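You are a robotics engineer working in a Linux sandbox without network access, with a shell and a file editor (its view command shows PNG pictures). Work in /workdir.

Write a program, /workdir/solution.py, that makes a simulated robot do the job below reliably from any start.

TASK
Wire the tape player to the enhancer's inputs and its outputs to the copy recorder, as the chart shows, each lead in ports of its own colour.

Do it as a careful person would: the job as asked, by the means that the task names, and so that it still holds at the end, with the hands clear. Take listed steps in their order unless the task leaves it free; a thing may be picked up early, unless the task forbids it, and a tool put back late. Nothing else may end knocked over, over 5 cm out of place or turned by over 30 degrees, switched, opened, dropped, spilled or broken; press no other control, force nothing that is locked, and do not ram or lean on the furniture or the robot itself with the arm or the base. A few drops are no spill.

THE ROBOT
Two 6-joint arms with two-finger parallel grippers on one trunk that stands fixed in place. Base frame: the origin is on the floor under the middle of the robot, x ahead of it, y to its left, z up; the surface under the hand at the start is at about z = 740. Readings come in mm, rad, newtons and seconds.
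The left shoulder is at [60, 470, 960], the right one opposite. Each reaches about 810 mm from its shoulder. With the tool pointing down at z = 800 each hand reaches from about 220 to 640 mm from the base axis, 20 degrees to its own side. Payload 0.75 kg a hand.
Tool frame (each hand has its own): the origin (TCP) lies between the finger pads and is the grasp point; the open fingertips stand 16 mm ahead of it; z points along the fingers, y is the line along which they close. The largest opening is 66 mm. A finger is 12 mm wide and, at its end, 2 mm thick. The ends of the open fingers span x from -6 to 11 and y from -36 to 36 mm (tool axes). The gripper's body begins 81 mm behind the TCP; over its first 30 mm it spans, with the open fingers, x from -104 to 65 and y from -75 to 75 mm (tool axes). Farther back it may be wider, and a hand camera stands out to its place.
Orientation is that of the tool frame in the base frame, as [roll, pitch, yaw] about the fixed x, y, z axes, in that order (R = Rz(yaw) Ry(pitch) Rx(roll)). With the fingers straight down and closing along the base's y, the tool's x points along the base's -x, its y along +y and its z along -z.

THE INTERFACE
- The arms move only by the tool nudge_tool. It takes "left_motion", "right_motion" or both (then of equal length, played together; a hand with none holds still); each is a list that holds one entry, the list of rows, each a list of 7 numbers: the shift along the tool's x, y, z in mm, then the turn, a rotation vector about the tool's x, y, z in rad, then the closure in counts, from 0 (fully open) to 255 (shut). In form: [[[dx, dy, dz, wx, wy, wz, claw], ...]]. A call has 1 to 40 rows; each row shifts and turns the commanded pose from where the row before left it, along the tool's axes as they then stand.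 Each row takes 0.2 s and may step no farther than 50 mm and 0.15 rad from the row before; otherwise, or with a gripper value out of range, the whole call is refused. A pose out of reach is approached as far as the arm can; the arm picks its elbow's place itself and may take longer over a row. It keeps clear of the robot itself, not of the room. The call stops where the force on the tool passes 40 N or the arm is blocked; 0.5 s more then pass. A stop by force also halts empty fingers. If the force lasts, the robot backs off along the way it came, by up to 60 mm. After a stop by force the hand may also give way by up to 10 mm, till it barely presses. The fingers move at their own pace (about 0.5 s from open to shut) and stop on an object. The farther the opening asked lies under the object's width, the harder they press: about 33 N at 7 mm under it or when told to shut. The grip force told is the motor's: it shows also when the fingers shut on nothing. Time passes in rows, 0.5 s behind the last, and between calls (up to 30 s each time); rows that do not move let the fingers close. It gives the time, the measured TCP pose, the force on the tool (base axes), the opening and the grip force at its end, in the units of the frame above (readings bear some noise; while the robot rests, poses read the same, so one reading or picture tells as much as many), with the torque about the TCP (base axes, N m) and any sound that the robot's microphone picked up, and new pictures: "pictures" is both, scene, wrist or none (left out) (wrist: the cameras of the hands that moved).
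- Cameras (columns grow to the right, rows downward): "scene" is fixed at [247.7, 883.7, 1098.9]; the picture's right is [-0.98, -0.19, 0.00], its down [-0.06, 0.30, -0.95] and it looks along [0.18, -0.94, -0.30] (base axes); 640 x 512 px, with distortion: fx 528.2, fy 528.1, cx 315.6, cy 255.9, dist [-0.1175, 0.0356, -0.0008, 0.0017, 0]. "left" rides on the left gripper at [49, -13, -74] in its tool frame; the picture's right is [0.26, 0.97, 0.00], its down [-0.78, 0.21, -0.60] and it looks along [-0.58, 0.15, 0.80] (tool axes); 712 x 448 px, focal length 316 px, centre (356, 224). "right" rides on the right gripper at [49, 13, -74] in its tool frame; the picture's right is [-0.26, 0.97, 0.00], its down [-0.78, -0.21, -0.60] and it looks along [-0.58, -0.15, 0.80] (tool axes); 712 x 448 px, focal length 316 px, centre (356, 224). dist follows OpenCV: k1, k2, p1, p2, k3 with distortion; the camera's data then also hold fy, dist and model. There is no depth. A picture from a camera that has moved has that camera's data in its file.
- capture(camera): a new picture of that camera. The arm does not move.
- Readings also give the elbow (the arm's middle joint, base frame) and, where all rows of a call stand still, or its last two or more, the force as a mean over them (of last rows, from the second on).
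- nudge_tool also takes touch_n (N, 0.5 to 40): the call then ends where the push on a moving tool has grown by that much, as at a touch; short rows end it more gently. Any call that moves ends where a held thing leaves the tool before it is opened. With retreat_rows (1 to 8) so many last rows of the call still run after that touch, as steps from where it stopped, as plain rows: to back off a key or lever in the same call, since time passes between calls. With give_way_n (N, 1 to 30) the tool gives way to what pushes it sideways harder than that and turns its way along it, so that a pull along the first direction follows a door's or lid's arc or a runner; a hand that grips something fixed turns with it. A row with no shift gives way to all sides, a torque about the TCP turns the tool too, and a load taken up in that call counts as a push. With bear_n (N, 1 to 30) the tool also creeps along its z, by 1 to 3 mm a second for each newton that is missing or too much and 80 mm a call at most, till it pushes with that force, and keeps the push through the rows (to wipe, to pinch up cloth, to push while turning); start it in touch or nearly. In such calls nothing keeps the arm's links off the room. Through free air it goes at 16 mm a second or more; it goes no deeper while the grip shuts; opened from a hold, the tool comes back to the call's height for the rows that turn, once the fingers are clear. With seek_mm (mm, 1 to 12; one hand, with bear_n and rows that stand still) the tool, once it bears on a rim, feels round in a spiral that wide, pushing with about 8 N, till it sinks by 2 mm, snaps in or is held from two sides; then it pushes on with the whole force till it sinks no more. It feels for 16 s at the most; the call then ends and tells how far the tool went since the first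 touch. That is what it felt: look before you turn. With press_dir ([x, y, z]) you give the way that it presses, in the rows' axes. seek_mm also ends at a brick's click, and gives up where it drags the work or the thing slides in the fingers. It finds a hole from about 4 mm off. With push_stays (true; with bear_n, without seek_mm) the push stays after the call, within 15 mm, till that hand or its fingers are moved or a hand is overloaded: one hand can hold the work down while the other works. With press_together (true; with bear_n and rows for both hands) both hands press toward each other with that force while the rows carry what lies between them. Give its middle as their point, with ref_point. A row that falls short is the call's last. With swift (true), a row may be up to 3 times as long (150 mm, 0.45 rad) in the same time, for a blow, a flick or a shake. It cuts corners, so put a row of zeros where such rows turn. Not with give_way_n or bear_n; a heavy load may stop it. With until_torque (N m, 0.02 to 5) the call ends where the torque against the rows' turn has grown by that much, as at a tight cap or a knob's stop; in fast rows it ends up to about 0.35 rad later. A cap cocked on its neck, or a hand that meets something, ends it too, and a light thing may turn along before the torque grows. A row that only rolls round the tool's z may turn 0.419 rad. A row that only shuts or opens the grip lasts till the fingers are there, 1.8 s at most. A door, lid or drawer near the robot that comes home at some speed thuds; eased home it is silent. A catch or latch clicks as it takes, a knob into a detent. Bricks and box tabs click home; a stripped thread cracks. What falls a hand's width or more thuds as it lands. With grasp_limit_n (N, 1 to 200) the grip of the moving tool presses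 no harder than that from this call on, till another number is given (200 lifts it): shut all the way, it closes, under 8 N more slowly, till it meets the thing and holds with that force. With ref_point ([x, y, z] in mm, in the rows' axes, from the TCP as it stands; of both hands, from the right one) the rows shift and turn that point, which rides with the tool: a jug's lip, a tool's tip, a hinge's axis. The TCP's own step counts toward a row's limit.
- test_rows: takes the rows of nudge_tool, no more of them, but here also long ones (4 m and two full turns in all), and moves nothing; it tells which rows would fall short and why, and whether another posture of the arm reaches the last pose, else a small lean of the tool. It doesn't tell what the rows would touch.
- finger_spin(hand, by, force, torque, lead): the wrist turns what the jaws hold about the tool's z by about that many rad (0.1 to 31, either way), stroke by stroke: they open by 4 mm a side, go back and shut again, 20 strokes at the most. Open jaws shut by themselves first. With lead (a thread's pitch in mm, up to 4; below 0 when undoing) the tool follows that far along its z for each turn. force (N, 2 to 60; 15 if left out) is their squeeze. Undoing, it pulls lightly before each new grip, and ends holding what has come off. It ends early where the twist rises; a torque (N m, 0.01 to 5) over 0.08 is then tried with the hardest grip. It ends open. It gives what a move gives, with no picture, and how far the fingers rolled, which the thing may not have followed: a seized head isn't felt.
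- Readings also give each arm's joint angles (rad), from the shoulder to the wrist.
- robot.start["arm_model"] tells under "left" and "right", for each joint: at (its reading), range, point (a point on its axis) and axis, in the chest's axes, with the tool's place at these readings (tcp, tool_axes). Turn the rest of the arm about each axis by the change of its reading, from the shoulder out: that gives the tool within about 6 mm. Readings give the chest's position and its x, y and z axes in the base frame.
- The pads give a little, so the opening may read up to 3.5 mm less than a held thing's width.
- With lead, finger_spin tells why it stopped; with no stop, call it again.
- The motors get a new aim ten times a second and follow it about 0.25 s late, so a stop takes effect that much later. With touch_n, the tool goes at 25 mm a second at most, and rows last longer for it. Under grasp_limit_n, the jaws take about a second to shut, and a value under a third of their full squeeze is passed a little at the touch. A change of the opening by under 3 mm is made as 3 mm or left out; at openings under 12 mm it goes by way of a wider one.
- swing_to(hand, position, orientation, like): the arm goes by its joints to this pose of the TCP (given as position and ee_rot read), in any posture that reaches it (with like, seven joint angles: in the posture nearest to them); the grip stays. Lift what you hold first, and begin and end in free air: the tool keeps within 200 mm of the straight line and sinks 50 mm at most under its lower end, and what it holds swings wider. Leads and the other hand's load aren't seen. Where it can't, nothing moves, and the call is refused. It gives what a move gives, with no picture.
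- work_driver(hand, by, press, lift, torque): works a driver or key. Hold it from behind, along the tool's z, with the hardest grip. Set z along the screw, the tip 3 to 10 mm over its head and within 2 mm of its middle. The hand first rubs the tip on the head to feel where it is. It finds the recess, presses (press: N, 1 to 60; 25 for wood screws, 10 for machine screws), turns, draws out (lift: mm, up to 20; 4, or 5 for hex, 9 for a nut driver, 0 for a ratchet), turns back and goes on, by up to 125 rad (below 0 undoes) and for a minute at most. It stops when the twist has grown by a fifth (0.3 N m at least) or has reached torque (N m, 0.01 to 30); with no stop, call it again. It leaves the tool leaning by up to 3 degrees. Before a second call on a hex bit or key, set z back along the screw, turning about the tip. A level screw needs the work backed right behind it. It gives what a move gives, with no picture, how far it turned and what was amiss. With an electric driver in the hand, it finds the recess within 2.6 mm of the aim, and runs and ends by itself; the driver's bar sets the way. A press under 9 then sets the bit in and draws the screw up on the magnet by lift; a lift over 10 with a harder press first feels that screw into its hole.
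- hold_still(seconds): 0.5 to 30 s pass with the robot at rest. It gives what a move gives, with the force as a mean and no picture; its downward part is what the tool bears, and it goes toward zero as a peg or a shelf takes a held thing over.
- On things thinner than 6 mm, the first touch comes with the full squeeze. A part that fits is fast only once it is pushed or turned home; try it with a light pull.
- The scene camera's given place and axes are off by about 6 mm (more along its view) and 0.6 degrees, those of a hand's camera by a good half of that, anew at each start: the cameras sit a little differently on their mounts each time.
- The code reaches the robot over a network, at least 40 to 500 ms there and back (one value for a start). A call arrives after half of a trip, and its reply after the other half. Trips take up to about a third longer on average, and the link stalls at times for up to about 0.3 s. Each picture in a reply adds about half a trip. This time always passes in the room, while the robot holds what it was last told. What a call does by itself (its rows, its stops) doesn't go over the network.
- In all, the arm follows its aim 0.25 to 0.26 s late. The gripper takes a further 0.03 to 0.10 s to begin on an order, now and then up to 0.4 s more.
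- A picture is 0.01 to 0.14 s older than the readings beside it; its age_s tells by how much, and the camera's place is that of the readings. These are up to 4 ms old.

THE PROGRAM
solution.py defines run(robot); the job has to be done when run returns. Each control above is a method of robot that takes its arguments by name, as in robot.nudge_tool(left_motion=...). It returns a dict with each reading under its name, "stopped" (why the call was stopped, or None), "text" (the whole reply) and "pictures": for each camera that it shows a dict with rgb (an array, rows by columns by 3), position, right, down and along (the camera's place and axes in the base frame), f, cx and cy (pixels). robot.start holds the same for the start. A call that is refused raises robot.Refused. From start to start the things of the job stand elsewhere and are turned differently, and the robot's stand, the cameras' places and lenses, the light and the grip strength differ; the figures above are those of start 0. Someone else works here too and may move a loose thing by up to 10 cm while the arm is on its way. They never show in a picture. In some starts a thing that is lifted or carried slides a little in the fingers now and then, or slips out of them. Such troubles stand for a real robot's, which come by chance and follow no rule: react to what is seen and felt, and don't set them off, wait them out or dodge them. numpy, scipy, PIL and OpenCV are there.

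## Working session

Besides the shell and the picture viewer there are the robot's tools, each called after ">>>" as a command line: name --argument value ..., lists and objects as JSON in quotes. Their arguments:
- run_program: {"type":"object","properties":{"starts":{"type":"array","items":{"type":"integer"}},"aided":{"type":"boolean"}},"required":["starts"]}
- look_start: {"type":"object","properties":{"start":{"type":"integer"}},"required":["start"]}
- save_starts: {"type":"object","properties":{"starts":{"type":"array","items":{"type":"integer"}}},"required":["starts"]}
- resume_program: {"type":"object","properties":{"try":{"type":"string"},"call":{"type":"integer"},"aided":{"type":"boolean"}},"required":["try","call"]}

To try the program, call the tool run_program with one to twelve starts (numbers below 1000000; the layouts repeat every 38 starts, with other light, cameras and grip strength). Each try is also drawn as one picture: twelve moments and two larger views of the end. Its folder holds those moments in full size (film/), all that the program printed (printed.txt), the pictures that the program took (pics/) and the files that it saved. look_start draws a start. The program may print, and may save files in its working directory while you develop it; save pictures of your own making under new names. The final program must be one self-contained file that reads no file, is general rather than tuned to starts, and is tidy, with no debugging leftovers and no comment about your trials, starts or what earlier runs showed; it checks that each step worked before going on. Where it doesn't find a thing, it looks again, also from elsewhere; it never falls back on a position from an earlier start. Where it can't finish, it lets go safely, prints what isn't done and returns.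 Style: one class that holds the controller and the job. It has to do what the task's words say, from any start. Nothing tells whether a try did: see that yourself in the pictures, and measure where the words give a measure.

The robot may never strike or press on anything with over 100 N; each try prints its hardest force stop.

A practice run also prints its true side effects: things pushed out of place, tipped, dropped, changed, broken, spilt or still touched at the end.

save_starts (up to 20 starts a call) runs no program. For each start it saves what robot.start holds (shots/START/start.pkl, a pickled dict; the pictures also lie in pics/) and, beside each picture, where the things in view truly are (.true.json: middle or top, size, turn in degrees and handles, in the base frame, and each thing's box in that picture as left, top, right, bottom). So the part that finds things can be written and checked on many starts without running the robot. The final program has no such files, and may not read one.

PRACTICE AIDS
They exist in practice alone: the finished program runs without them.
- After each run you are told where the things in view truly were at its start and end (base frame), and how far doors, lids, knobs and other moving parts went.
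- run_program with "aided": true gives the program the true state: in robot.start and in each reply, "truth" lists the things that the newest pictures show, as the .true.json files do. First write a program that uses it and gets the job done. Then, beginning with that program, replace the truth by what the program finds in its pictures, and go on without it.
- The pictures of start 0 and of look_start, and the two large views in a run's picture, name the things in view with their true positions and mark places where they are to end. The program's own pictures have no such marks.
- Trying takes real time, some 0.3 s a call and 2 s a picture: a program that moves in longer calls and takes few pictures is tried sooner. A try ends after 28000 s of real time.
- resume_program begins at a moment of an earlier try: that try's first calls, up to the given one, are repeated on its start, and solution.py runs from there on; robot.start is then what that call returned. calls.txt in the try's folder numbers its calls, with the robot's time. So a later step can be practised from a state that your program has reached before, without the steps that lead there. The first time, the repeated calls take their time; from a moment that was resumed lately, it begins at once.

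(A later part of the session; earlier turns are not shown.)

```bash
cd /workdir && sed -n 420,880p job.py
```

```text
    def devices(self):
        """The ports of the player, the enhancer and the recorder."""
        return [self.rows[0], self.rows[1] + self.rows[2], self.rows[3]] if self.rows else []

    def obstacles(self):
        """Boxes about the stand, the devices, the chart and the seated plugs."""
        boxes = [box(np.zeros(3), np.eye(3), (-190, -900, 640), (190, 900, 843))]
        for row in self.devices():
            if len(row) == 3:
                spans = ((0, -119, -90), (255, 119, 44)), ((150, -119, -90), (255, 119, 56))
            else:
                spans = ((-36, -151, -90), (90, 151, 0)), ((42, -125, -90), (80, 125, 18)), ((130, -220, -90), (260, 220, 220))
            boxes += [box(*row_frame(row), *span) for span in spans]
        return boxes + [box(port['place'], basis(-port['axis']), (-7, -7, 0), (7, 7, 45)) for port in self.ports if port['filled']]

    def loops(self):
        """Boxes about the room in which the cables of the seated plugs hang."""
        boxes = []
        for row in self.rows:
            for port in row:
                if port['filled']:
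                    outward = HANDS[port['hand']]
                    span = ((-35, 30 * outward - 50, 0), (25, 30 * outward + 50, 95)) if port['axis'][2] else ((-90, -30, -50), (0, 30, 5))
                    boxes.append(box(port['place'], row_frame(row)[1], *span))
        return boxes

    def clearance(self, hand, q, opening, boxes, held=None):
        """How far the hand, and a plug in it, stays from the boxes and the table at each posture."""
        place, axes = forward(hand, np.atleast_2d(q))
        shape = hand_shape(HANDS[hand], round(opening))
        if held is not None:
            shape = np.vstack([shape, held['middle'] + np.outer([-20, 0, 13, TIP], held['axis'])])
        points = place[:, None] + shape @ axes.transpose(0, 2, 1)
        room = (points[..., 2] - TABLE + 30 * (shape[:, 2] > -10)).min(1)
        for middle, box_axes, half in boxes:
            beyond = np.abs((points - middle) @ box_axes) - half
            room = np.minimum(room, (np.linalg.norm(np.maximum(beyond, 0), axis=2) + np.minimum(beyond.max(2), 0)).min(1))
        return room

    def droop(self, hand, q):
        """How far each joint rests off its aim under gravity, and the half width of its friction band."""
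        place, axes = forward(hand, q)
        reach = np.linalg.norm((place - 110 * axes[:, 2] - SHOULDER * [1, HANDS[hand], 1])[:2]) / 500
        return (np.radians([0, 1.4 * reach - 0.25, 0.55, 0, 0, 0]),
                np.radians([0.3, 0.07 + 0.75 * reach, 0.57, 0.23, 0.23, 0.39]))

    def aim_for(self, hand, q, direction=0):
        sag, friction = self.droop(hand, q)
        return q - self.error[hand][:6] - sag + friction * direction

    def swing(self, hand, aim):
        """Sends the arm by its joints to an aim, from which later rows count."""
        place, axes = forward(hand, aim)
        try:
            self.state = self.order('swing_to', hand=hand, position=place.tolist(), like=np.insert(aim, 2, 0).tolist(),
                                    orientation=Rotation.from_matrix(axes).as_euler('xyz').tolist())
            self.aim[hand] = aim
        except self.robot.Refused:
            log('    ! refused swing')
            self.aim[hand] = self.reading(hand)

    def nudge(self, hand, rows):
        """Runs rows and tells whether they ran to their end."""
        self.state = self.order('nudge_tool', **{hand + '_motion': [rows]})
        if 'commanded pose is now the measured one' in self.state['text']:
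            self.aim[hand] = self.reading(hand)
            return False
        if self.state['stopped']:
            self.swing(hand, self.aim_for(hand, self.joints(hand)))
            return False
        return True

    def play(self, hand, aims):
        """Runs the arm through joint aims, one a row, and tells whether it got there."""
        aims = np.vstack([self.aim[hand], aims])
        while True:
            places, axes = forward(hand, aims)
            back = axes[:-1].transpose(0, 2, 1)
            rows = np.c_[np.einsum('nij,nj->ni', back, np.diff(places, axis=0)),
                         Rotation.from_matrix(back @ axes[1:]).as_rotvec()]
            long = np.flatnonzero((np.linalg.norm(rows[:, :3], axis=1) > 48) | (np.linalg.norm(rows[:, 3:], axis=1) > 0.148))
            if not long.size:
                break
            aims = np.insert(aims, long + 1, (aims[long] + aims[long + 1]) / 2, axis=0)
        rows = [row + [self.claw[hand]] for row in rows.tolist()]
        for first in range(0, len(rows), 40):
            if not self.nudge(hand, rows[first:first + 40]):
                return False
        self.aim[hand] = aims[-1]
        if np.abs(self.reading(hand) - aims[-1]).max() > 0.25:
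            log('    ! lost track', self.reading(hand), aims[-1])
            self.swing(hand, self.aim_for(hand, self.joints(hand)))
            return False
        return True

    def glide(self, hand, postures, pace=40):
        """Moves through postures in straight joint paths, starting and ending gently."""
        postures = [self.joints(hand)] + list(postures)
        aims = [self.aim[hand]] + [self.aim_for(hand, q, np.tanh((q - before) / 0.01))
                                   for before, q in zip(postures, postures[1:])]
        dense = np.vstack([np.linspace(a, b, 30) for a, b in zip(aims, aims[1:])])
        places, axes = forward(hand, dense)
        cost = np.maximum(np.linalg.norm(np.diff(places, axis=0), axis=1) / pace,
                          Rotation.from_matrix(axes[:-1].transpose(0, 2, 1) @ axes[1:]).magnitude() / 0.14)
        cost = np.r_[0, np.cumsum(np.maximum(cost, np.abs(np.diff(dense, axis=0)).max(1) / 0.16) + 1e-9)]
        count = int(np.ceil(cost[-1] + 2))
        speed = np.minimum(1, np.minimum(np.arange(1, count + 1), np.arange(count, 0, -1)) / 3)
        marks = np.cumsum(speed) / speed.sum() * cost[-1]
        return self.play(hand, np.array([np.interp(marks, cost, joint) for joint in dense.T]).T)

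    def travel(self, hand, goal, held=None, pace=40):
        """Goes to a posture on the lowest way that is clear of the obstacles and, if it can be, of the cables."""
        def spare(boxes, dense, most):
            room, places = self.clearance(hand, dense, opening, boxes, held), forward(hand, dense)[0]
            wanted = np.min([room[end] + 0.2 * np.linalg.norm(places - places[end], axis=1) for end in (0, -1)], 0)
            return min(0, 1 + (room - np.minimum(wanted, most)).min())

        if goal is None:
            return False
        if self.working not in (None, hand):
            self.park()
        self.working = hand
        start, opening = self.joints(hand), self.state[hand + '_grip_width']
        best = None
        for rise, back, marks in product((0, 25, 50, 80, 120, 170), (0, 40), ((0.5,), (0.15, 0.5, 0.85), (0.0, 0.5, 1.0))):
            stops = [start + mark * (goal - start) for mark in marks]
            way = [start] + [self.shift_to(hand, q, forward(hand, q)[0] + [-back, 0, rise]) for q in stops] + [goal]
            dense = np.vstack([np.linspace(a, b, 8) for a, b in zip(way, way[1:])])
            rating = spare(self.obstacles(), dense, 20) + 0.15 * spare(self.loops(), dense, 0) - rise / 60
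            if best is None or rating > best[0]:
                best = rating, way
            if best[0] >= -rise / 60:
                break
        return self.glide(hand, best[1][1:], pace)

    def shift_to(self, hand, q, place):
        """The posture near q, with the same wrist angles, that brings the tool as near to a place as it reaches."""
        q = q.copy()
        for _ in range(5):
            places = forward(hand, q + np.vstack([np.zeros(6), 1e-4 * np.eye(6)[:3]]))[0]
            slope = (places[1:] - places[0]).T / 1e-4
            q[:3] += np.linalg.solve(slope.T @ slope + 1500 * np.eye(3), slope.T @ (place - places[0]))
            q[2] = np.clip(q[2], *ELBOW)
        return q

    def look_at(self, hand, target, distance, heading, lean, above=0.42):
        """Takes a picture of a target from a given side, if the hand can get there."""
        axes = attitude(heading, lean)
        offset, turned = self.mount(hand)
        q = self.solve(hand, target - axes @ (offset + distance * turned @ unit(np.array([0, -above, 1]))), axes)
        if q is None or self.clearance(hand, q, 66, self.obstacles()) < 25 or self.clearance(hand, q, 66, self.loops()) < 0:
            return None
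        self.claw[hand] = OPEN
        self.travel(hand, q)
        return self.look(hand)

    def look_down(self, hand, target, heading, distance=190):
        """Takes a picture of a place on the table from as straight above as the hand can."""
        for swerve in (0, -30, 30, -60, 60, -90, 90, -135, 135, 180):
            for farther, lean in ((0, 0), (0, 15), (50, 0), (50, -15), (50, 25), (100, 0)):
                view = self.look_at(hand, target, distance + farther, heading + swerve, lean, 0.36)
                if view:
                    return view
        return self.look(hand)

    def park(self):
        """Takes the hand that has been working out of the way."""
        if self.working:
            self.travel(self.working, PARKED)
            self.working = None

    def survey_ports(self):
        """Finds the ports from afar, then looks at them from many sides to calibrate the arms."""
        for hand in HANDS:
            self.swing(hand, self.aim_for(hand, PARKED))
        for overviews in OVERVIEWS:
            for hand, side in HANDS.items():
                for across, distance, heading, lean in overviews:
                    ahead = np.median([s['place'][0] for s in self.sightings(self.views)] + [500])
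                    self.look_at(hand, np.array([ahead, side * across, PORT_HEIGHT]), distance, side * heading, lean)
            if self.map_ports():
                break
        else:
            return False
        self.refine()
        for hand, (deck, enhancer) in (('right', self.rows[:1:-1]), ('left', self.rows[:2])):
            side = HANDS[hand]
            for distance, heading, lean in ((200, 30, 28), (190, -15, 25), (200, -55, 28)):
                self.look_at(hand, deck[1]['place'], distance, side * heading, lean)
            for distance, heading, lean in ((200, -25, 24), (230, -80, 20), (200, -170, -60), (190, -200, -55)):
                self.look_at(hand, enhancer[1]['place'], distance, side * heading, lean, 0.33)
            self.refine()
            self.sweep(hand)
        self.refine()
        return True

    def on_table(self, hand, before, across):
        """A place on the table, so far before the enhancer's ports and so far toward a hand's side."""
        x, y, _ = row_frame(self.devices()[1])[0]
        return np.array([x - before, y + HANDS[hand] * across, TABLE])

    def sweep(self, hand):
        """Pictures of this hand's half of the table before the devices."""
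        views = [self.look_at(hand, self.on_table(hand, before, across), distance, HANDS[hand] * heading, lean, 0.1)
                 for before, across, distance, heading, lean in SWEEP]
        return [view for view in views if view]

    def sightings(self, views):
        """The discs in some pictures that lie at about the ports' height."""
        found = []
        for view in views:
            origin, axes = self.camera(view)
            for colour, middle, distance in view['discs']:
                ray = axes @ unit(np.r_[middle, 1])
                if abs(origin[2] + distance * ray[2] - PORT_HEIGHT) < 25 + 0.1 * distance:
                    found.append(dict(view=view, colour=colour, middle=middle, distance=distance,
                                      origin=origin, ray=ray, place=origin + distance * ray))
        return found

    def cluster(self, sightings, radius):
        """Groups sightings of one colour that lie together into ports."""
        places = np.array([s['place'] for s in sightings]).reshape(-1, 3)
        colours = np.array([s['colour'] for s in sightings])
        near = (np.linalg.norm(places[:, None] - places, axis=2) < radius) & (colours[:, None] == colours)
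        ports = []
        while near.size and near.sum(1).max() >= 2:
            members = np.flatnonzero(near[near.sum(1).argmax()])
            place = np.median(places[members], 0)
            ports.append(dict(colour=str(colours[members[0]]), place=place, axis=None, filled=False,
                              seen=[sightings[i] for i in members]))
            taken = (np.linalg.norm(places - place, axis=1) < 1.3 * radius) & (colours == colours[members[0]])
            taken[members] = True
            near[taken] = near[:, taken] = False
        return ports

    def adjust(self, ports, slack):
        """Fits the joints' offsets, the cameras' mounts and the ports' places to the sightings."""
        seen = [s for port in ports for s in port['seen']]
        which = np.array([i for i, port in enumerate(ports) for _ in port['seen']])
        readings, hands, focal = (np.array([s['view'][key] for s in seen]) for key in ('reading', 'hand', 'focal'))
        middles, distances = (np.array([s[key] for s in seen]) for key in ('middle', 'distance'))
        normals = np.array([np.zeros(3) if ports[i]['axis'] is None else ports[i]['axis'] for i in which])
        first = np.array([port['place'] for port in ports])

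        def misfit(x):
            places = x[24:].reshape(-1, 3)
            local, normal = np.zeros((2, len(seen), 3))
            for hand, error in zip(HANDS, x[:24].reshape(2, 12) * ERROR_SPREAD):
                own = hands == hand
                place, axes = forward(hand, readings[own] + error[:6])
                offset, turned = self.mount(hand, error)
                local[own] = np.einsum('nij,ni->nj', axes @ turned, places[which[own]] - place - axes @ offset)
                normal[own] = np.einsum('nij,ni->nj', axes @ turned, normals[own])
            oval = local * local[:, 2:] - DISC ** 2 / 4 * (np.sum(normal ** 2, 1)[:, None] * UP - normal * normal[:, 2:])
            pixels = (oval[:, :2] / oval[:, 2:] - middles) * focal[:, None] / 0.8
            size = np.log(np.linalg.norm(local, axis=1) / distances) / 0.05
            return np.r_[np.c_[pixels, size].ravel(), x[:24], (places[:, 2] - PORT_HEIGHT) / 0.5, (places - first).ravel() / 100]

        x = np.r_[np.ravel([self.error[hand] / ERROR_SPREAD for hand in HANDS]), first.ravel()]
        for scale in slack:
            r = misfit(x)
            slope = np.array([misfit(x + 1e-4 * e) - r for e in np.eye(len(x))]).T / 1e-4
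            weight = np.ones(len(r))
            weight[:3 * len(seen)] = np.repeat(1 / (1 + (r[:3 * len(seen)].reshape(-1, 3) ** 2).sum(1) / scale ** 2), 3)
            x -= np.linalg.solve(slope.T @ (slope * weight[:, None]), slope.T @ (weight * r))
        for hand, error in zip(HANDS, x[:24].reshape(2, 12) * ERROR_SPREAD):
            self.error[hand] = error
        for port, place in zip(ports, x[24:].reshape(-1, 3)):
            port['place'] = place
        self.fit = misfit(x)[:3 * len(seen)].reshape(-1, 3)

    def map_ports(self):
        """Finds the four rows of ports, from left to right, in the pictures taken so far."""
        self.error = {hand: np.zeros(12) for hand in HANDS}
        sightings = self.sightings(self.views)
        own = {hand: self.cluster([s for s in sightings if s['view']['hand'] == hand], 42) for hand in HANDS}
        if not all(own.values()):
            return False
        self.adjust(own['left'] + own['right'], (30, 20, 10, 5, 3, 3))
        swings = np.radians(np.arange(-6, 6.1, 0.25))
        turned = {}
        for hand, side in HANDS.items():
            pivot = SHOULDER * [1, side, 1]
            turned[hand] = pivot + np.array([p['place'] - pivot for p in own[hand]]) @ turn(2, side * swings)
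        alike = np.array([[a['colour'] == b['colour'] for b in own['right']] for a in own['left']])
        apart = np.linalg.norm(turned['left'][:, None, :, None] - turned['right'][None, :, None], axis=-1)
        votes = (alike * np.exp(-(apart / 20) ** 2)).sum((2, 3)) - 60 * np.add.outer(swings ** 2, swings ** 2)
        for hand, best in zip(HANDS, np.unravel_index(votes.argmax(), votes.shape)):
            self.error[hand][0] += swings[best]
        for radius in (35, 22):
            ports = self.cluster(self.sightings(self.views), radius)
            self.adjust(ports, (10, 5, 3, 3))
        ports = [port for i, port in enumerate(ports)
                 if all(np.linalg.norm(port['place'] - better['place']) > DISC for better in ports[:i])]
        ports.sort(key=lambda port: -port['place'][1])
        rows = []
        for middle in ports:
            gaps = [np.linalg.norm(port['place'] - middle['place']) for port in ports]
            row = [port for port, gap in zip(ports, gaps) if gap < 1.15 * PITCH]
            if sorted(port['colour'] for port in row) == sorted(COLOURS) and row[1] is middle:
                rows.append(row)
        if len(rows) != 4:
            return False
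        self.rows, self.ports = rows, sum(rows, [])
        self.orient_ports()
        return True

    def orient_ports(self):
        """Gives each port its side, its axis and its turn: the decks' come first, then the enhancer's from the outside in."""
        for number, row in enumerate(self.rows):
            for i, port in enumerate(row):
                port['hand'], port['turn'] = 'left' if number < 2 else 'right', (0, 1 + i, 3 - i, 0)[number]
                port['axis'] = -UP if number in (1, 2) else unit(np.cross(row[0]['place'] - row[2]['place'], UP))

    def anchor(self, port):
        """The place of the other port of the same lead, if that is filled."""
        return next((other['place'] for other in self.ports
                     if other['filled'] and (other['hand'], other['colour']) == (port['hand'], port['colour'])), None)

    def refine(self):
        sightings = self.sightings(self.views)
        for port in self.ports:
            port['seen'] = [s for s in sightings if s['colour'] == port['colour']
                            and np.linalg.norm(np.cross(port['place'] - s['origin'], s['ray'])) < 15
                            and np.linalg.norm(port['place'] - s['place']) < 10 + 0.1 * s['distance']]
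        self.adjust(self.ports, (8, 4, 2.5, 2.5))
        self.orient_ports()

    def chart(self, views, earlier=None):
        """A plan of the table at a pixel a millimetre: how red, yellow, white and dark it is, and whether and how well it was seen."""
        grid = np.dstack([np.indices(CHART_SIZE).transpose(1, 2, 0) + CHART_CORNER, np.full(CHART_SIZE, LYING)])
        chart = np.zeros(CHART_SIZE + (6,), np.float32) if earlier is None else earlier.copy()
        corners = np.array([(x, y, z) for x in (-1, 1) for y in (-1, 1) for z in (-1, 1)])
        for view in views:
            origin, axes = self.camera(view)
            offset, turned = self.mount(view['hand'])
            free = np.ones(view['rgb'].shape[:2], np.float32)
            free[[0, -1]] = free[:, [0, -1]] = 0
            for side in (-1, 1):
                local = (finger_corners(side, view['opening']).reshape(-1, 3) - offset) @ turned
                outline = cv2.convexHull(np.int32(local[:, :2] / np.maximum(local[:, 2:], 5) * view['focal'] + view['centre']))
                cv2.fillConvexPoly(free, outline, 0)
            local = (grid - origin) @ axes
            pixels = local[..., :2] / np.maximum(local[..., 2:], 1) * view['focal'] + view['centre']
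            seen = np.uint8(sample(cv2.erode(free, np.ones((7, 7), np.uint8)), pixels) > 0.99)
            for middle, box_axes, half in self.obstacles():
                points = middle + corners * half @ box_axes.T
                stretch = (origin[2] - LYING) / np.maximum(origin[2] - np.maximum(points[:, 2:], LYING), 10)
                shadow = (origin + stretch * (points - origin))[:, :2] - CHART_CORNER
                cv2.fillConvexPoly(seen, cv2.convexHull(np.int32(shadow[:, ::-1])), 0)
            if seen.sum() < 2000:
                continue
            image = cv2.GaussianBlur(view['rgb'].astype(np.float32), (0, 0), 0.6) + 3
            distance = np.linalg.norm(local, axis=2)
            sharpness = seen * (origin[2] - LYING) / distance ** 2
            logs = np.log(sample(image, pixels))
            r, g, b = np.moveaxis(logs - np.median(logs[sharpness > 0.35 * sharpness.max()], 0), 2, 0)
            tints = np.dstack([ramp(r - g, 0.25, 0.6) * ramp(r, -0.5, -0.1),
                               ramp(g - b, 0.3, 0.8) * ramp(g - r, -0.3, -0.1) * ramp(g, -0.1, 0.25),
                               ramp(b, 0.45, 0.85) * ramp(g - r, 0.02, 0.14)]).astype(np.float32) * seen[..., None]
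            tints = cv2.morphologyEx(tints, cv2.MORPH_TOPHAT, np.ones((23, 23), np.uint8))
            sharpness *= ramp(cv2.distanceTransform(seen, cv2.DIST_L2, 3), 0, 25)
            better = sharpness > chart[..., 5]
            chart[better] = np.dstack([tints, ramp(-r, 0.1, 0.7), seen, sharpness])[better]
        return chart

    def settle(self, hand, goal, before, tolerance, point, axis):
        """Comes to a posture again and again from one side, correcting the aim till a point of the tool is in line."""
        way = np.where(goal > before, 1, -1)
        back = -way * np.maximum(np.abs(goal - before), BACKLASH)
        lead = self.aim_for(hand, goal, way) - goal
        for trial in range(9):
            q = goal if trial else (goal + before) / 2
            if not self.play(hand, q + lead + np.outer([1, 1, 0.55, 0.2, 0], back)):
                return False
            places, axes = forward(hand, [q, self.joints(hand)])
            miss = np.subtract(*(places + axes @ point))
            log('   settle', miss)
            if np.linalg.norm(miss) > 35:
                return False
            if trial and np.linalg.norm(np.cross(miss, axis)) < tolerance * (1 + trial / 8) and abs(miss @ axis) < 2.5:
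                return True
            lead += (q - self.joints(hand)) * (0.5 if trial else 0.9)
        return True

    def set_claw(self, hand, claw):
        self.claw[hand] = claw
        self.nudge(hand, [[0] * 6 + [claw]] * 2)
        return self.state[hand + '_grip_width']

    def grasp_pose(self, plug, lean, roll):
        """The pose in which the fingertips touch the table on both sides of a plug, and how it then sits in them."""
        axes = attitude(np.degrees(plug['heading']), lean, roll)
        tips = np.vstack([finger_corners(side, 22)[0] for side in (-1, 1)])
        depth = (plug['place'][2] - TABLE + (tips @ axes[2]).min() - 3 * axes[2, 0]) / axes[2, 2]
        held = dict(colour=plug['colour'], middle=np.array([3, 0, depth]), axis=np.r_[direction(plug['heading']), 0] @ axes)
        return plug['place'] - axes @ held['middle'], axes, held

    def seat_pose(self, held, port, swivel, gap):
        """The pose that holds a plug in line with a port, its tip a gap before it."""
        def frame(axis, side):
            normal = unit(np.cross(axis, side))
            return np.array([axis, np.cross(normal, axis), normal]).T

        side = spin(np.radians(swivel) * port['axis']) @ [0, -1 if port['axis'][2] else 1, 0]
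        axes = frame(port['axis'], side) @ frame(held['axis'], [0, 1, 0]).T
        return port['place'] - (gap + TIP) * port['axis'] - axes @ held['middle'], axes

    def ease(self, hand, poses, opening, margin=2):
        """Rates poses by the room about the hand and the bend of the joints; None if one cannot be taken."""
        postures = [self.solve(hand, *pose) for pose in poses]
        if any(q is None for q in postures):
            return None
        postures = np.array(postures)
        room = self.clearance(hand, postures, opening, self.obstacles()).min()
        if room < margin - 3 or np.ptp(postures, axis=0).max() > 2:
            return None
        bend = 5 * min(postures[:, 4].min(), 0.7) + 4 * min(postures[:, 2].min(), 0.8) - 5 * max(np.abs(postures[:, 5]).max() - 2.8, 0)
        return dict(rating=min(room, 10) / 4 + 1.5 * min(room - margin, 0) + bend, hand=hand, postures=postures)

    def plan_seating(self, hand, held, port, start):
        """The best swivel of the hand about a port's axis."""
        plans = []
        for swivel in range(-70, 71, 5) if port['axis'][2] else range(-30, 31, 10):
            plan = self.ease(hand, [self.seat_pose(held, port, swivel, gap) for gap in (-13, 30)], 20)
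            if plan:
                cost = abs(swivel) / 25 + 0.3 * np.abs(plan['postures'][0] - start).max()
                plans.append(dict(plan, rating=plan['rating'] - cost, swivel=swivel))
        return best_of(plans)

    def seatings(self, port):
        """The hands and leans of the grasp that suit a port even if the plug slips, rated against the best of them."""
        plug, leans, options = dict(colour=port['colour'], place=LYING * UP, heading=0), np.arange(17, 48, 5), []
        for hand in HANDS:
            plans = [self.plan_seating(hand, self.grasp_pose(plug, lean, 0)[2], port, PARKED) for lean in leans]
            ratings = np.convolve([plan['rating'] if plan else -1 for plan in plans], np.ones(3) / 3, 'valid')
            cost = 1.5 * (hand != port['hand']) + 1.2 * port['tries'].count(hand)
            options += [dict(plan, rating=rating - cost - abs(lean - 36) / 30, lean=lean)
                        for plan, rating, lean in zip(plans[1:], ratings, leans[1:]) if plan]
        options = [dict(option, rating=option['rating'] - best_of(options)['rating']) for option in options]
        return [option for option in options if option['rating'] > -3 - port['tries'].count('shift')]

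    def grasps(self, hand, thing, leans, rolls, skews=(0,)):
        """The ways in which a hand can take a plug or a piece of cable; fingers set askew turn it in line as they shut."""
        for lean, roll, skew in product(leans, rolls, skews):
            place, axes, held = self.grasp_pose(dict(thing, heading=thing['heading'] + np.radians(skew)), lean, roll)
            plan = self.ease(hand, [(place + rise * UP, axes) for rise in (-3, 18, 38, 60)], 29, 7 if thing['behind'] else 1)
            if plan:
                yield dict(plan, rating=plan['rating'] - abs(roll) / 4 - abs(skew) / 10, thing=thing, lean=lean, roll=roll,
                           held=held, direct=False, skew=skew)

    def plan_direct(self, plug, seatings):
        """The best grasp for taking a plug straight to its port."""
        return best_of(dict(grasp, direct=True, rating=grasp['rating'] + seating['rating']
                            - 0.3 * np.abs(grasp['postures'][0] - seating['postures'][0]).max())
                       for seating in seatings for grasp in self.grasps(seating['hand'], plug, [seating['lean']], (0, -7, 7), SKEWS))

    def inspect(self, hand, held):
        """Measures in a picture how the plug sits in the fingers; None if it is not there."""
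        view = self.look(hand)
        offset, turned = self.mount(hand)
```

```bash
cd /workdir && sed -n 880,1339p job.py
```

```text
        offset, turned = self.mount(hand)
        across = np.cross(held['axis'], [0, 1, 0])
        middle, axis, contrast = fit_plug(
            view, held['colour'], (held['middle'] - offset) @ turned, held['axis'] @ turned,
            np.array([3 * held['axis'], 2 * across, [0, 1.5, 0]]) @ turned, np.array([0.14 * across, [0, 0.03, 0]]) @ turned)
        log('  inspect', len(self.views), offset + turned @ middle, np.degrees(np.arcsin(turned @ axis))[1:], round(float(contrast), 2), self.state[hand + '_grip_width'])
        if contrast < 0.48 or self.state[hand + '_grip_width'] < 7:
            return None
        squared = np.array([1, 0.25, 1])
        return dict(held, middle=(offset + turned @ middle) * squared, axis=unit(turned @ axis * squared))

    def find_hole(self, view, port):
        """Where a close picture shows the hole of a port; None if it is hidden."""
        origin, axes = self.camera(view)
        steps = np.arange(-7, 7.1, 0.2)
        places = port['place'] + np.stack(np.meshgrid(steps, steps), -1).reshape(-1, 2) @ basis(port['axis'])[:, :2].T
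        ring = direction(np.linspace(0, 2 * np.pi, 12, endpoint=False)) @ basis(port['axis'])[:, :2].T
        local = (places[:, None] + np.vstack([0.9 * ring, 3.2 * ring]) - origin) @ axes
        red = sample(cv2.GaussianBlur(view['rgb'][..., 0].astype(np.float32), (0, 0), 0.8),
                     local[..., :2] / local[..., 2:] * view['focal'] + view['centre'])
        depth = (red[:, 12:].min(1) - red[:, :12].max(1)) / (red[:, 12:].mean(1) + 10)
        if depth.max() < 0.25:
            return None
        return places[depth > 0.8 * depth.max()].mean(0)

    def find_plug(self, hand, plug):
        """Finds a plug again from close by, and aims a little aside if a finger would land on another; None if it is gone."""
        chart = self.chart([self.look_down(hand, plug['place'], np.degrees(plug['heading']))])
        near = [other for other in find_plugs(chart, 0.72) if other['colour'] == plug['colour']
                and np.linalg.norm(other['place'] - plug['place']) < 15 and np.cos(other['heading'] - plug['heading']) > 0.8]
        log(' near', len(self.views), [(p['place'] - plug['place'], round(np.degrees(p['heading'] - plug['heading'])), round(float(p['score']), 2), round(float(crowding(chart, p)), 3)) for p in near])
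        aims = [(dict(other, place=other['place'] + shift * np.r_[direction(other['heading'] + np.pi / 2), 0]), shift)
                for other in near[:1] for shift in (-5, -2.5, 0, 2.5, 5)]
        log('  dodge', [round(float(crowding(chart, aim, 4) + abs(shift) / 200), 3) for aim, shift in aims])
        return best_of(dict(aim, rating=-crowding(chart, aim, 4) - abs(shift) / 200) for aim, shift in aims)

    def find_cable(self, hand, piece):
        """Finds a free piece of cable again in a picture taken along it from close by; None if there is none."""
        chart = self.chart([self.look_down(hand, piece['place'], np.degrees(piece['heading']))])
        near = [dict(other, rating=-np.linalg.norm(other['place'] - piece['place']) - 300 * crowding(chart, other))
                for other in find_pieces(chart, piece['colour'])
                if np.linalg.norm(other['place'] - piece['place']) < 25 and np.cos(other['heading'] - piece['heading']) > 0.8]
        log(' near cable', len(self.views), [(p['place'] - piece['place'], round(np.degrees(p['heading'] - piece['heading'])), round(p['rating'])) for p in near])
        return best_of(other for other in near if other['rating'] > -45)

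    def pick(self, hand, thing, lean, roll):
        """Takes a plug or a piece of cable from the table, and tells how it should sit in the fingers."""
        thing = (self.find_cable if thing['behind'] else self.find_plug)(hand, thing)
        grasp = thing and best_of(self.grasps(hand, thing, [lean], (roll, roll - 4, roll + 4), SKEWS))
        if not grasp:
            return None
        log('  grasp', round(grasp['rating'], 1), 'roll', grasp['roll'], 'skew', grasp['skew'], grasp['postures'][0])
        low, over, high, top = grasp['postures']
        held, floor = grasp['held'], forward(hand, low)[0][2]
        self.claw[hand] = AJAR
        if not (self.travel(hand, top) and self.settle(hand, over, high, 1.2, held['middle'], UP)):
            return None
        sink = (low - over) / 21
        self.play(hand, self.aim[hand] + np.outer([0.4, 0.7, 0.9, 1], sink * (forward(hand, self.joints(hand))[0][2] - floor)))
        short = forward(hand, self.joints(hand))[0][2] - floor
        log('  down', round(short - 3, 1), self.state[hand + '_contact_force'])
        if short < 10:
            self.play(hand, [self.aim[hand] - sink * np.clip(short, 0, 7)])
            width = self.set_claw(hand, SHUT)
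            log('  shut', self.state[hand + '_contact_force'], 'width', width)
            if not (0.7 < width < 6 if thing['behind'] else 8.5 < width < 13):
                self.set_claw(hand, AJAR)
        self.source = over, top
        self.glide(hand, [top], 20)
        return held if self.claw[hand] == SHUT else None

    def hoist(self, hand, held):
        """Lifts the plug high over its own cable, so that leads lying across that slide off."""
        place, axes = forward(hand, self.joints(hand))
        self.travel(hand, self.shift_to(hand, self.joints(hand), place + 110 * UP - 50 * axes @ held['axis']), held, 20)

    def push(self, hand, held, port, swivel):
        """Brings the pin to the hole and pushes along its axis, harder step by step; tells whether it snapped in."""
        def posture(depth):
            return self.solve(hand, *self.seat_pose(held, port, swivel, -depth))

        def reached():
            place, axes = forward(hand, self.joints(hand))
            return (place + axes @ tip - port['place']) @ basis(port['axis'])

        tip = held['middle'] + TIP * held['axis']
        away, near, home = (posture(depth) for depth in (-24, -4, 14))
        if away is None or near is None or home is None or not self.settle(hand, near, away, 0.7, tip, port['axis']):
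            return False
        start, step = self.aim[hand], (home - near) / 18
        places, axes = forward(hand, near + np.vstack([np.zeros(6), 1e-5 * np.eye(6)]))
        tips = places + axes @ tip
        newton = (tips[1:] - tips[0]) @ port['axis'] / 1e-5 / STIFFNESS
        self.play(hand, start + np.outer([2, 4, 6, 8], step))
        depth, entered, self.snapped = 4, False, False
        for forces in ((2, 4, 7, 10, 13, 16, 19, 22, 25), (11, 16, 22, 28), (11, 16, 22, 28)):
            trail = [reached()]
            for force in forces:
                depth = np.clip(reached()[2] + 2, depth, 13)
                going = self.play(hand, np.linspace(self.aim[hand], start + (depth + 4) * step + force * newton, 4)[1:])
                entered |= force == 10 and reached()[2] > 7.5
                trail.append(round(reached()[2], 1))
                if self.snapped or not going or force >= 7 and reached()[2] < np.interp(force, (7, 13, 25), (3, 6.5, 8.5)):
                    break
            log('  push', trail, reached(), force, self.state[hand + '_contact_force'], extra(self.state))
            self.play(hand, np.linspace(self.aim[hand], start + (min(reached()[2], 14) + 4) * step, 4)[1:])
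            if self.snapped or not entered:
                break
            self.set_claw(hand, AJAR)
            if self.set_claw(hand, SHUT) < 7:
                break
        if not self.snapped:
            self.play(hand, np.linspace(self.aim[hand], start + away - near, 5)[1:])
        return self.snapped

    def present(self, hand, held, port):
        """Holds the plug before its port and looks at both; tells how the plug sits, the hand's swivel and the hole."""
        for gap, aside in ((23, 3), (38, 6)):
            plan = held and self.plan_seating(hand, held, port, self.joints(hand))
            log(' seating', plan and (round(plan['rating'], 1), plan['swivel']))
            if not plan:
                return None, None, None
            place, axes = self.seat_pose(held, port, plan['swivel'], gap)
            self.travel(hand, self.solve(hand, place - HANDS[hand] * aside * axes[:, 1], axes), held, 25)
            held = self.inspect(hand, held)
            hole = self.find_hole(self.views[-1], port)
            log('  hole', None if hole is None else (hole - port['place']) @ basis(port['axis']))
            if hole is not None:
                break
        return held, plan['swivel'], hole

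    def insert(self, hand, held, port):
        """Carries the plug to its port, pushes it home and lets go."""
        held = self.inspect(hand, held)
        toward_hand = np.array([-1., 0., 0.]) if port['axis'][2] else UP
        for attempt, offset in enumerate(((0.5, 0), (1.2, 0), (0.3, 1.5), (0.3, -1.5), (2.1, 0), (-1, 0))):
            held, swivel, hole = self.present(hand, held, port)
            if held is None or hole is None and attempt:
                return False
            place = (port['place'] if hole is None else hole) + np.c_[toward_hand, np.cross(port['axis'], toward_hand)] @ offset
            if self.push(hand, held, dict(port, place=place), swivel):
                port['filled'] = True
                self.set_claw(hand, AJAR)
                place, axes = forward(hand, self.joints(hand))
                self.glide(hand, [self.shift_to(hand, self.joints(hand), place - back * axes[:, 2] + rise * UP)
                                  for back, rise in ((35, 0), (70, 15))], 20)
                return True
        return False

    def hemmed_in(self, places):
        """How deep places lie in the strips before the devices, where cables will come to hang."""
        depths = []
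        player, enhancer, recorder = self.devices()
        for row, width, depth in ((player, 110, 100), (player, 150, 45), (enhancer, 180, 105), (recorder, 150, 45), (recorder, 110, 100)):
            middle, axes = row_frame(row)
            local = (places[..., :2] - middle[:2]) @ axes[:2, :2]
            depths.append(np.minimum(local[..., 0] + depth, width - np.abs(local[..., 1])))
        return np.max(depths, 0)

    def spots(self, chart, plug, plugs, seatings):
        """Ways to lay a plug down with its cable at ease, clear of other leads and in reach, each with how it will come to rest."""
        port, side = plug['port'], HANDS[plug['port']['hand']]
        deck, anchor = self.rows[0 if side > 0 else 3][1]['place'], self.anchor(port)
        tints = chart[..., :3].max(2)
        cv2.circle(tints, np.int32(plug['place'][:2] - CHART_CORNER)[::-1].tolist(), 20, 0, -1)
        bare = cv2.distanceTransform(np.uint8((tints < 0.3) & (chart[..., 4] > 0)), cv2.DIST_L2, 3)
        places = patch(np.arange(max(280, deck[0] - 235), deck[0] - 60, 15), deck[1] + side * np.arange(-380, 171, 15))
        costs = (np.linalg.norm(places - plug['place'][:2], axis=1) / 60 - np.minimum(on_chart(bare, places), 35) / 8
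                 + np.maximum(self.hemmed_in(places) + 25, 0) / 8)
        outward = places - (plug['cable'][:40][-1] if anchor is None else anchor[:2] - [60, 0])
        if anchor is not None:
            span = np.linalg.norm(places - anchor[:2], axis=1)
            costs += np.maximum(span - 0.85 * CABLE, 0) / 2 + np.maximum(0.67 * CABLE - span, 0) / 5
        courses = places[:, None] - unit(outward)[:, None] * np.arange(-20, 181, 20)[:, None]
        for other in plugs:
            if other['colour'] != plug['colour']:
                gaps = np.linalg.norm(courses[:, :, None] - tail(other, 230)[::10], axis=3).min((1, 2))
                costs += (4 if other['port'] and other['port']['turn'] < port['turn'] else 1) * ramp(-gaps, -45, -15)
        natural = np.radians(90 * side * (-1 if port['axis'][2] else 1))
        choices = []
        for heading in natural + np.radians(range(-90, 91, 18)):
            bends = (np.arctan2(outward[:, 1], outward[:, 0]) - heading + np.pi) % (2 * np.pi) - np.pi
            rests = heading + 0.35 * bends
            bending = np.abs(bends) / 2 + (anchor is not None) * 5 * np.maximum(np.abs(bends) - 0.5, 0)
            reaching = np.min([np.maximum(np.linalg.norm(places - 120 * direction(rests) - SHOULDER[:2] * [1, HANDS[seating['hand']]], axis=1)
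                                          - 555, 0) / 8 - seating['rating'] for seating in seatings], 0, initial=20)
            turning = abs(heading - natural) - np.cos(heading - plug['heading'])
            choices += [(cost, *place, heading, rest) for cost, place, rest in zip(costs + bending + reaching + turning, places, rests)]
        for cost, x, y, heading, rest in sorted(choices):
            yield dict(colour=plug['colour'], place=np.array([x, y, LYING]), heading=rest, behind=0, cost=cost), heading

    def release(self, hand, low, high, held=None):
        """Lowers what the hand holds onto the table, lets go and rises."""
        self.travel(hand, high, held, 25)
        self.glide(hand, [low], 12)
        self.set_claw(hand, AJAR)
        self.glide(hand, [high], 20)

    def put_down(self, step, held, chart, plugs):
        """Lays a plug down on a spot from which it can best be taken straight to its port."""
        hand, thing, plug = (step[key] for key in ('hand', 'thing', 'plug'))
        seatings, options = self.seatings(plug['port']), []
        for spot, heading in self.spots(chart, plug, plugs, seatings):
            if options and (len(options) > 50 or 8.5 - spot['cost'] < best_of(options)['rating']):
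                break
            swerve = heading - plug['heading']
            place, axes, _ = self.grasp_pose(dict(thing, place=spot['place'] + turn(2, swerve) @ (thing['place'] - plug['place']),
                                                  heading=thing['heading'] + swerve), step['lean'], 0)
            laying = self.ease(hand, [(place + rise * UP, axes) for rise in (5, 50)], 29, 6)
            if laying:
                plan = self.plan_direct(spot, seatings)
                options.append(dict(laying, rating=(plan['rating'] if plan else -3) - spot['cost'], spot=spot, heading=heading, plan=plan))
        if not options:
            return self.release(hand, *self.source, held)
        best = best_of(options)
        log(' spot', round(best['spot']['cost'], 1), best['plan'] and (best['plan']['hand'], round(best['plan']['rating'], 1)), best['spot']['place'], round(np.degrees(best['heading'])), round(np.degrees(best['spot']['heading'])), len(options))
        self.laid.append(best['spot']['place'])
        return self.release(hand, *best['postures'], held)

    def relocate(self, device, views):
        """Moves the ports of a device that has been shifted to where the pictures show their discs."""
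        discs = self.cluster([dict(s, place=s['origin'] + s['ray'] * (PORT_HEIGHT - s['origin'][2]) / s['ray'][2])
                              for s in self.sightings(views)], 4)
        others = [port for port in self.ports if not any(port is own for own in device)]
        pairs = [(port['place'], disc['place']) for port, disc in product(device, discs)
                 if port['colour'] == disc['colour'] and np.linalg.norm(port['place'] - disc['place']) < 130
                 and all(np.linalg.norm(other['place'] - disc['place']) > 30 for other in others)]
        if not pairs:
            return
        old, new = np.moveaxis(pairs, 1, 0)
        alike = np.linalg.norm((new - old)[:, None] - (new - old), axis=2) < 18
        chosen = alike[np.argmax(alike.sum(1) - np.linalg.norm(new - old, axis=1) / 200)]
        old, new = old[chosen], new[chosen]
        log('  relocate', new - old)
        if np.abs(new - old).max() > 3:
            arms = old - old.mean(0), new - new.mean(0)
            angle = np.arctan2(np.cross(*arms)[:, 2].sum(), np.sum(arms[0] * arms[1]) + 1)
            for port in device:
                port['place'] = new.mean(0) + turn(2, angle) @ (port['place'] - old.mean(0))
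            self.orient_ports()

    def shows_hole(self, view, port):
        hole = self.find_hole(view, port)
        return hole is not None and np.linalg.norm(hole - port['place']) < 3

    def check_row(self, row, thorough):
        """Looks whether a row of ports is still in its place, and whether any that was filled shows its hole."""
        hand, views = row[0]['hand'], []
        for heading in (-15, 25, -55):
            tries = (self.look_at(hand, row[1]['place'], distance, HANDS[hand] * heading, 25, 0.5) for distance in (220, 270, 320))
            views += islice(filter(None, tries), 1)
            if not thorough and any(self.shows_hole(view, port) for view, port in product(views, row)):
                break
        else:
            self.relocate(next(device for device in self.devices() if any(port is row[0] for port in device)), views)
        log('  check', len(self.views), len(views), [(int(port['filled']), int(any(self.shows_hole(view, port) for view in views))) for port in row])
        for port in row:
            port['filled'] = port['filled'] and not any(self.shows_hole(view, port) for view in views)

    def misses(self, thing):
        """How often nothing could be taken from where a plug or a piece of cable seems to lie."""
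        return sum(np.linalg.norm((thing['place'] - place)[:2]) < 8 for place in self.missed)

    def loose_plugs(self, hand, chart):
        """The plugs lying before the devices, each with the course of its cable and how far that lies to this hand's side."""
        ahead, divide, _ = self.on_table(hand, 0, 0)
        plugs = [plug for plug in find_plugs(chart) if plug['place'][0] < ahead + 40 and self.misses(plug) < 3]
        for plug in plugs:
            cable = plug['cable'] = trace(chart, plug)
            onward = unit(cable[-1] - plug['place'][:2])
            middle = cable[36] if len(cable) > 36 else cable[-1] + 3.5 * (36 - len(cable)) * onward
            plug['port'], plug['side'] = None, HANDS[hand] * (middle[1] - divide)
            plug['outer'] = HANDS[hand] * (plug['place'][1] - middle[1]) > 0
        plugs = [plug for plug in plugs if len(plug['cable']) > 3]
        log('plugs', len(self.views), ' '.join('%s(%d,%d,%d;%d,%d;%.2f)' % (p['colour'][0], *p['place'][:2], np.degrees(p['heading']), len(p['cable']), p['side'], crowding(chart, p)) for p in plugs))
        return plugs

    def allot(self, hand, plugs):
        """Gives an open port to each plug whose lead belongs on this hand's side."""
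        def belongs(plug):
            if anchor is not None and np.linalg.norm(plug['place'] - anchor) > CABLE + 60:
                return False
            astray = anchor is not None and np.linalg.norm(plug['cable'][-1] - anchor[:2]) + 5 * len(plug['cable']) > CABLE + 200
            return alone or plug['side'] > -20 and not astray

        for colour in COLOURS:
            ports = [port for port in self.ports if port['colour'] == colour and not port['filled']]
            alone = all(port['hand'] == hand for port in ports) and not self.unchecked
            ports = sorted((port for port in ports if port['hand'] == hand), key=lambda port: port['turn'])
            anchor = self.anchor(dict(hand=hand, colour=colour))
            own = sorted((plug for plug in plugs if plug['colour'] == colour and belongs(plug)),
                         key=lambda plug: (self.misses(plug) > 1, -plug['side']))[:len(ports)]
            own.sort(key=lambda plug: -HANDS[hand] * plug['place'][1])
            if len(own) == 1 < len(ports) and not own[0]['outer']:
                ports = ports[1:]
            for plug, port in zip(own, ports):
                plug['port'] = port
        return plugs

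    def find_leads(self, hand):
        """A chart of this hand's side and the loose plugs in it; looks closer as long as some are missing."""
        wanted = sum(not port['filled'] for port in self.ports if port['hand'] == hand)
        chart = self.chart(self.sweep(hand))
        plugs = self.allot(hand, self.loose_plugs(hand, chart))
        places = [self.on_table(hand, *place) for place in product((95, 235), (-110, 40, 190, 340, 490))]
        square = patch(range(-60, 61, 10), range(-90, 91, 10))
        while places and sum(self.misses(plug) < 2 for plug in plugs if plug['port']) < wanted:
            places.sort(key=lambda place: -np.sqrt(on_chart(chart, place[:2] + square)[:, 5]).mean())
            chart = self.chart([self.look_down(hand, places.pop(), -45 * HANDS[hand], 250)], chart)
            plugs = self.allot(hand, self.loose_plugs(hand, chart))
        return chart, plugs

    def plan_lift(self, chart, things, port):
        """The best way for either hand to take one of some plugs or pieces of cable, just to lay it elsewhere."""
        plans = []
        for hand, thing in product(HANDS, things):
            cost = thing['cost'] + 60 * crowding(chart, thing) + 5 * self.misses(thing) + 1.5 * (hand != port['hand'])
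            upright, leans, rolls = (0, (0, -15, 15), (0, -10, 10)) if thing['behind'] else (15, range(-20, 41, 10), range(-28, 29, 7))
            plans += [dict(grasp, rating=grasp['rating'] - cost - abs(grasp['lean'] - upright) / 30)
                      for grasp in self.grasps(hand, thing, leans, rolls)]
        return best_of(plans)

    def plan_shift(self, chart, plug):
        """The best way to take a plug, or else the cable close behind it."""
        things, cable = [dict(plug, cost=0)], plug['cable']
        for step in range(3, min(len(cable) - 2, 26), 2):
            toward = cable[step - 2] - cable[step + 2]
            if self.hemmed_in(cable[step]) < 60:
                things.append(dict(colour=plug['colour'], place=np.r_[cable[step], TABLE + 2], behind=23 + 5 * step,
                                   heading=np.arctan2(toward[1], toward[0]), cost=4.6 + step / 8))
        return self.plan_lift(chart, things, plug['port'])

    def next_step(self, chart, plugs, due):
        """The best thing to do next: clear a plug out of the way, seat one, or lay one so that it can be seated."""
        for plug in plugs:
            plug['due'] = any(plug['port'] is port for port in due)
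            plug['hemmed'] = self.hemmed_in(plug['place']) > 0 and all(np.linalg.norm(plug['place'] - place) > 30 for place in self.laid)
        blocks = [(upper, lower) for upper, lower in product(plugs, plugs) if lower['due']
                  and (upper['due'] or lower['port']['turn'] and len(upper['port']['tries']) < 2) and lies_on(chart, upper, lower)]
        if blocks:
            log('blocks', [(a['colour'], a['place'], b['colour'], b['place']) for a, b in blocks])
        steps = []
        for plug in plugs:
            port, plan, crowded = plug['port'], None, crowding(chart, plug)
            shifts = port['tries'].count('shift')
            last = not (plug['hemmed'] and sum(other['hemmed'] for other in plugs) > 1)
            if plug['due'] and last and (crowded < 0.03 or shifts > 1) and self.misses(plug) < 2:
                plan = self.plan_direct(plug, self.seatings(port))
            if plan and plan['rating'] > 2.5 - shifts:
                plan['rating'] += 8 - 60 * crowded
            elif plug['due'] or plug['hemmed'] or any(plug is upper for upper, _ in blocks):
                plan = self.plan_shift(chart, plug)
            else:
                continue
            if plan:
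                bonus = 30 * plug['hemmed'] - 20 * any(plug is lower for _, lower in blocks) - 6 * len(port['tries'])
                steps.append(dict(plan, rating=plan['rating'] + bonus, plug=plug))
        return best_of(steps)

    def take_step(self, step, chart, plugs):
        """Picks a plug up, and seats it or lays it down again."""
        hand, thing, plug, port = step['hand'], step['thing'], step['plug'], step['plug']['port']
        log('plan', hand, port['colour'], 'enh' if port['axis'][2] else 'deck', step['plug']['place'], round(step['rating'], 1), 'behind', thing['behind'], step['lean'], step['roll'], 'direct' if step['direct'] else 'shift')
        port['tries'].append(hand if step['direct'] else 'shift' if plug['due'] else 'clear')
        held = self.pick(hand, thing, step['lean'], step['roll'])
        if held is None:
            self.missed.append(thing['place'])
            return
        if step['direct'] or not (thing['behind'] or plug['hemmed']):
            self.hoist(hand, held)
        if not (step['direct'] and self.insert(hand, held, port)) and self.state[hand + '_grip_width'] > 0.7:
            self.put_down(step, held, chart, plugs)

    def draw_out(self, chart, plugs, port):
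        """Pulls a lead whose plug cannot be found or taken toward the open table, by the farthest part of its cable."""
        side, anchor = HANDS[port['hand']], self.anchor(port)
        middle = self.rows[0 if side > 0 else 3][1]['place'] * [1, 1, 0] + [-170, -100 * side, TABLE + 2]
        foreign = [tail(plug, CABLE) for plug in plugs if plug['colour'] == port['colour'] and not plug['port']]
        pieces = [dict(piece, cost=-np.linalg.norm(piece['place'] - (middle if anchor is None else anchor)) / 25)
                  for piece in find_pieces(chart, port['colour']) if self.hemmed_in(piece['place']) < 60
                  and side * (piece['place'] - self.on_table(port['hand'], 0, 0))[1] > 0
                  and all(np.linalg.norm(course - piece['place'][:2], axis=1).min() > 25 for course in foreign)]
        plan = self.plan_lift(chart, pieces, port)
        port['tries'] += ['draw'] * (1 if plan else 4)
        if plan is None:
            log('no plan')
            return
        hand, piece = plan['hand'], plan['thing']
        log('draw', hand, port['colour'], piece['place'], round(np.degrees(piece['heading'])), plan['lean'], plan['roll'], len(pieces))
        held = self.pick(hand, piece, plan['lean'], plan['roll'])
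        if held is None:
            self.missed.append(piece['place'])
            return
        for length in range(100, 0, -20):
            goal = piece['place'] + length * unit(middle - piece['place'])
            if anchor is not None:
                goal = anchor + unit(goal - anchor) * min(np.linalg.norm(goal - anchor), np.linalg.norm(piece['place'] - anchor) + 20)
            place, axes, _ = self.grasp_pose(dict(piece, place=np.r_[goal[:2], TABLE + 2]), plan['lean'], 0)
            laying = self.ease(hand, [(place + rise * UP, axes) for rise in (5, 50)], 29, 6)
            if laying:
                return self.release(hand, *laying['postures'], held)
        return self.release(hand, *self.source, held)

    def due(self, hand):
        """The open ports on a hand's side whose turn it is."""
        ports = [port for port in self.ports if port['hand'] == hand and not port['filled'] and len(port['tries']) < 10]
        return [port for port in ports if port['turn'] == min(other['turn'] for other in ports)]

    def wire(self, hand, most_steps):
        """Fills the ports on this hand's side, looking them and the leads over anew before each step."""
        deck, enhancer = self.rows[:2] if hand == 'left' else self.rows[:1:-1]
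        self.missed = []
        for port in deck + enhancer:
            port['tries'] = []
        for _ in range(most_steps):
            if hand in self.unchecked or not self.due(hand):
                self.unchecked.discard(hand)
                self.check_row(deck, True)
                self.check_row(enhancer, True)
            else:
                self.check_row(enhancer if self.due(hand)[0]['turn'] else deck, False)
            due = self.due(hand)
            if not due:
                return
            chart, plugs = self.find_leads(hand)
            step = self.next_step(chart, [plug for plug in plugs if plug['port']], due)
            if step:
                self.take_step(step, chart, plugs)
            else:
                self.draw_out(chart, plugs, min(due, key=lambda port: len(port['tries'])))

    def run(self):
        """Does the job, clears the hands and tells what is not done."""
        try:
            if self.survey_ports():
                log('surveyed', len(self.views), self.ports[1]['place'], self.ports[5]['place'], self.ports[10]['place'], np.abs(self.fit[:, :2]).mean())
                nearer_first = sorted(HANDS, key=lambda hand: -HANDS[hand] * self.on_table(hand, 0, 0)[1])
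                for most_steps, hand in product((18, 8), nearer_first):
                    if hand in self.unchecked or not all(port['filled'] for port in self.ports if port['hand'] == hand):
                        self.wire(hand, most_steps)
        except self.robot.Refused as refusal:
            print('The robot refused an order:', refusal)
        if self.working and self.claw[self.working] == SHUT:
            self.release(self.working, *self.source)
        self.park()
        log('filled', [int(port['filled']) for port in self.ports])
        if not self.ports:
            print('Not done: the ports were not found, and no lead is plugged in.')
        for name, row in zip(ROWS, self.rows):
            for port in row:
                if not port['filled']:
                    print(f"Not done: the {port['colour']} port of {name} is empty.")


def log(*a):
    print(*a)


def extra(r):
    return [l for l in r['text'].split('\n') if not l.startswith(('t:', 'left', 'right', 'chest', 'stops'))]
```

```bash
cd /workdir && cat q.sh p.sh sm.sh; ls runs/029_start60; grep -n ' ! ' runs/029_start*/out.txt | cut -c1-260
```

```text
#!/bin/bash
./p.sh $1 ${2:-0} ${3:-9999} "plan|spot|draw|!|push|seating None" 250 | sed -E 's/[0-9]+ push .*\] ([0-9]+) \[.*\] (\[.*\])$/push \1 \2/; s/behind 0 //; s/\[.heard: snap.\]/SNAP/; s/\[\]//; s/[0-9]+ spot/spot/; s/\.[0-9]+//g' | cut -c1-100 | paste -sd' ' | sed -E 's/ ([0-9]+ (plan|draw|no plan))/\n\1/g; s/ plan / /g; s/ +/ /g' | cut -c1-170
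#!/bin/bash
# run from to pattern
grep -v "settle" runs/$1/out.txt | awk -v a=$2 -v b=$3 '$1>=a && $1<=b' | grep -E "${4:-.}" | sed -E 's/array//g; s/ 746\.5//g; s/ +/ /g; s/(\.[0-9]{2})[0-9]+/\1/g' | cut -c1-${5:-170}
#!/bin/bash
for d in runs/$1_*; do f=$d/out.txt; echo "$(basename $d) $(grep filled $f | cut -d' ' -f3- | tr -d ' ,') direct $(grep -c 'direct$' $f) shift $(grep -c 'behind 0 .*shift$' $f) cable $(grep ' plan ' $f | grep -vc 'behind 0') pushes $(grep -c ' push ' $f) snaps $(grep -c 'heard: snap' $f) noplan $(grep -c 'no plan' $f) $(grep -c Traceback $f) $(grep ' ! ' $f | cut -c1-70 | tr -s ' ' | tr '\n' ' ')"; done
cal.pkl
calls.txt
film
film.png
log.pkl
out.txt
pics
printed.txt
solution.py
runs/029_start60/out.txt:246:541     ! ['stopped in row 1 (left hand): the force on the tool passed its limit at 40 N (the readings are from after the stop); the commanded pose is now the measured one']
```

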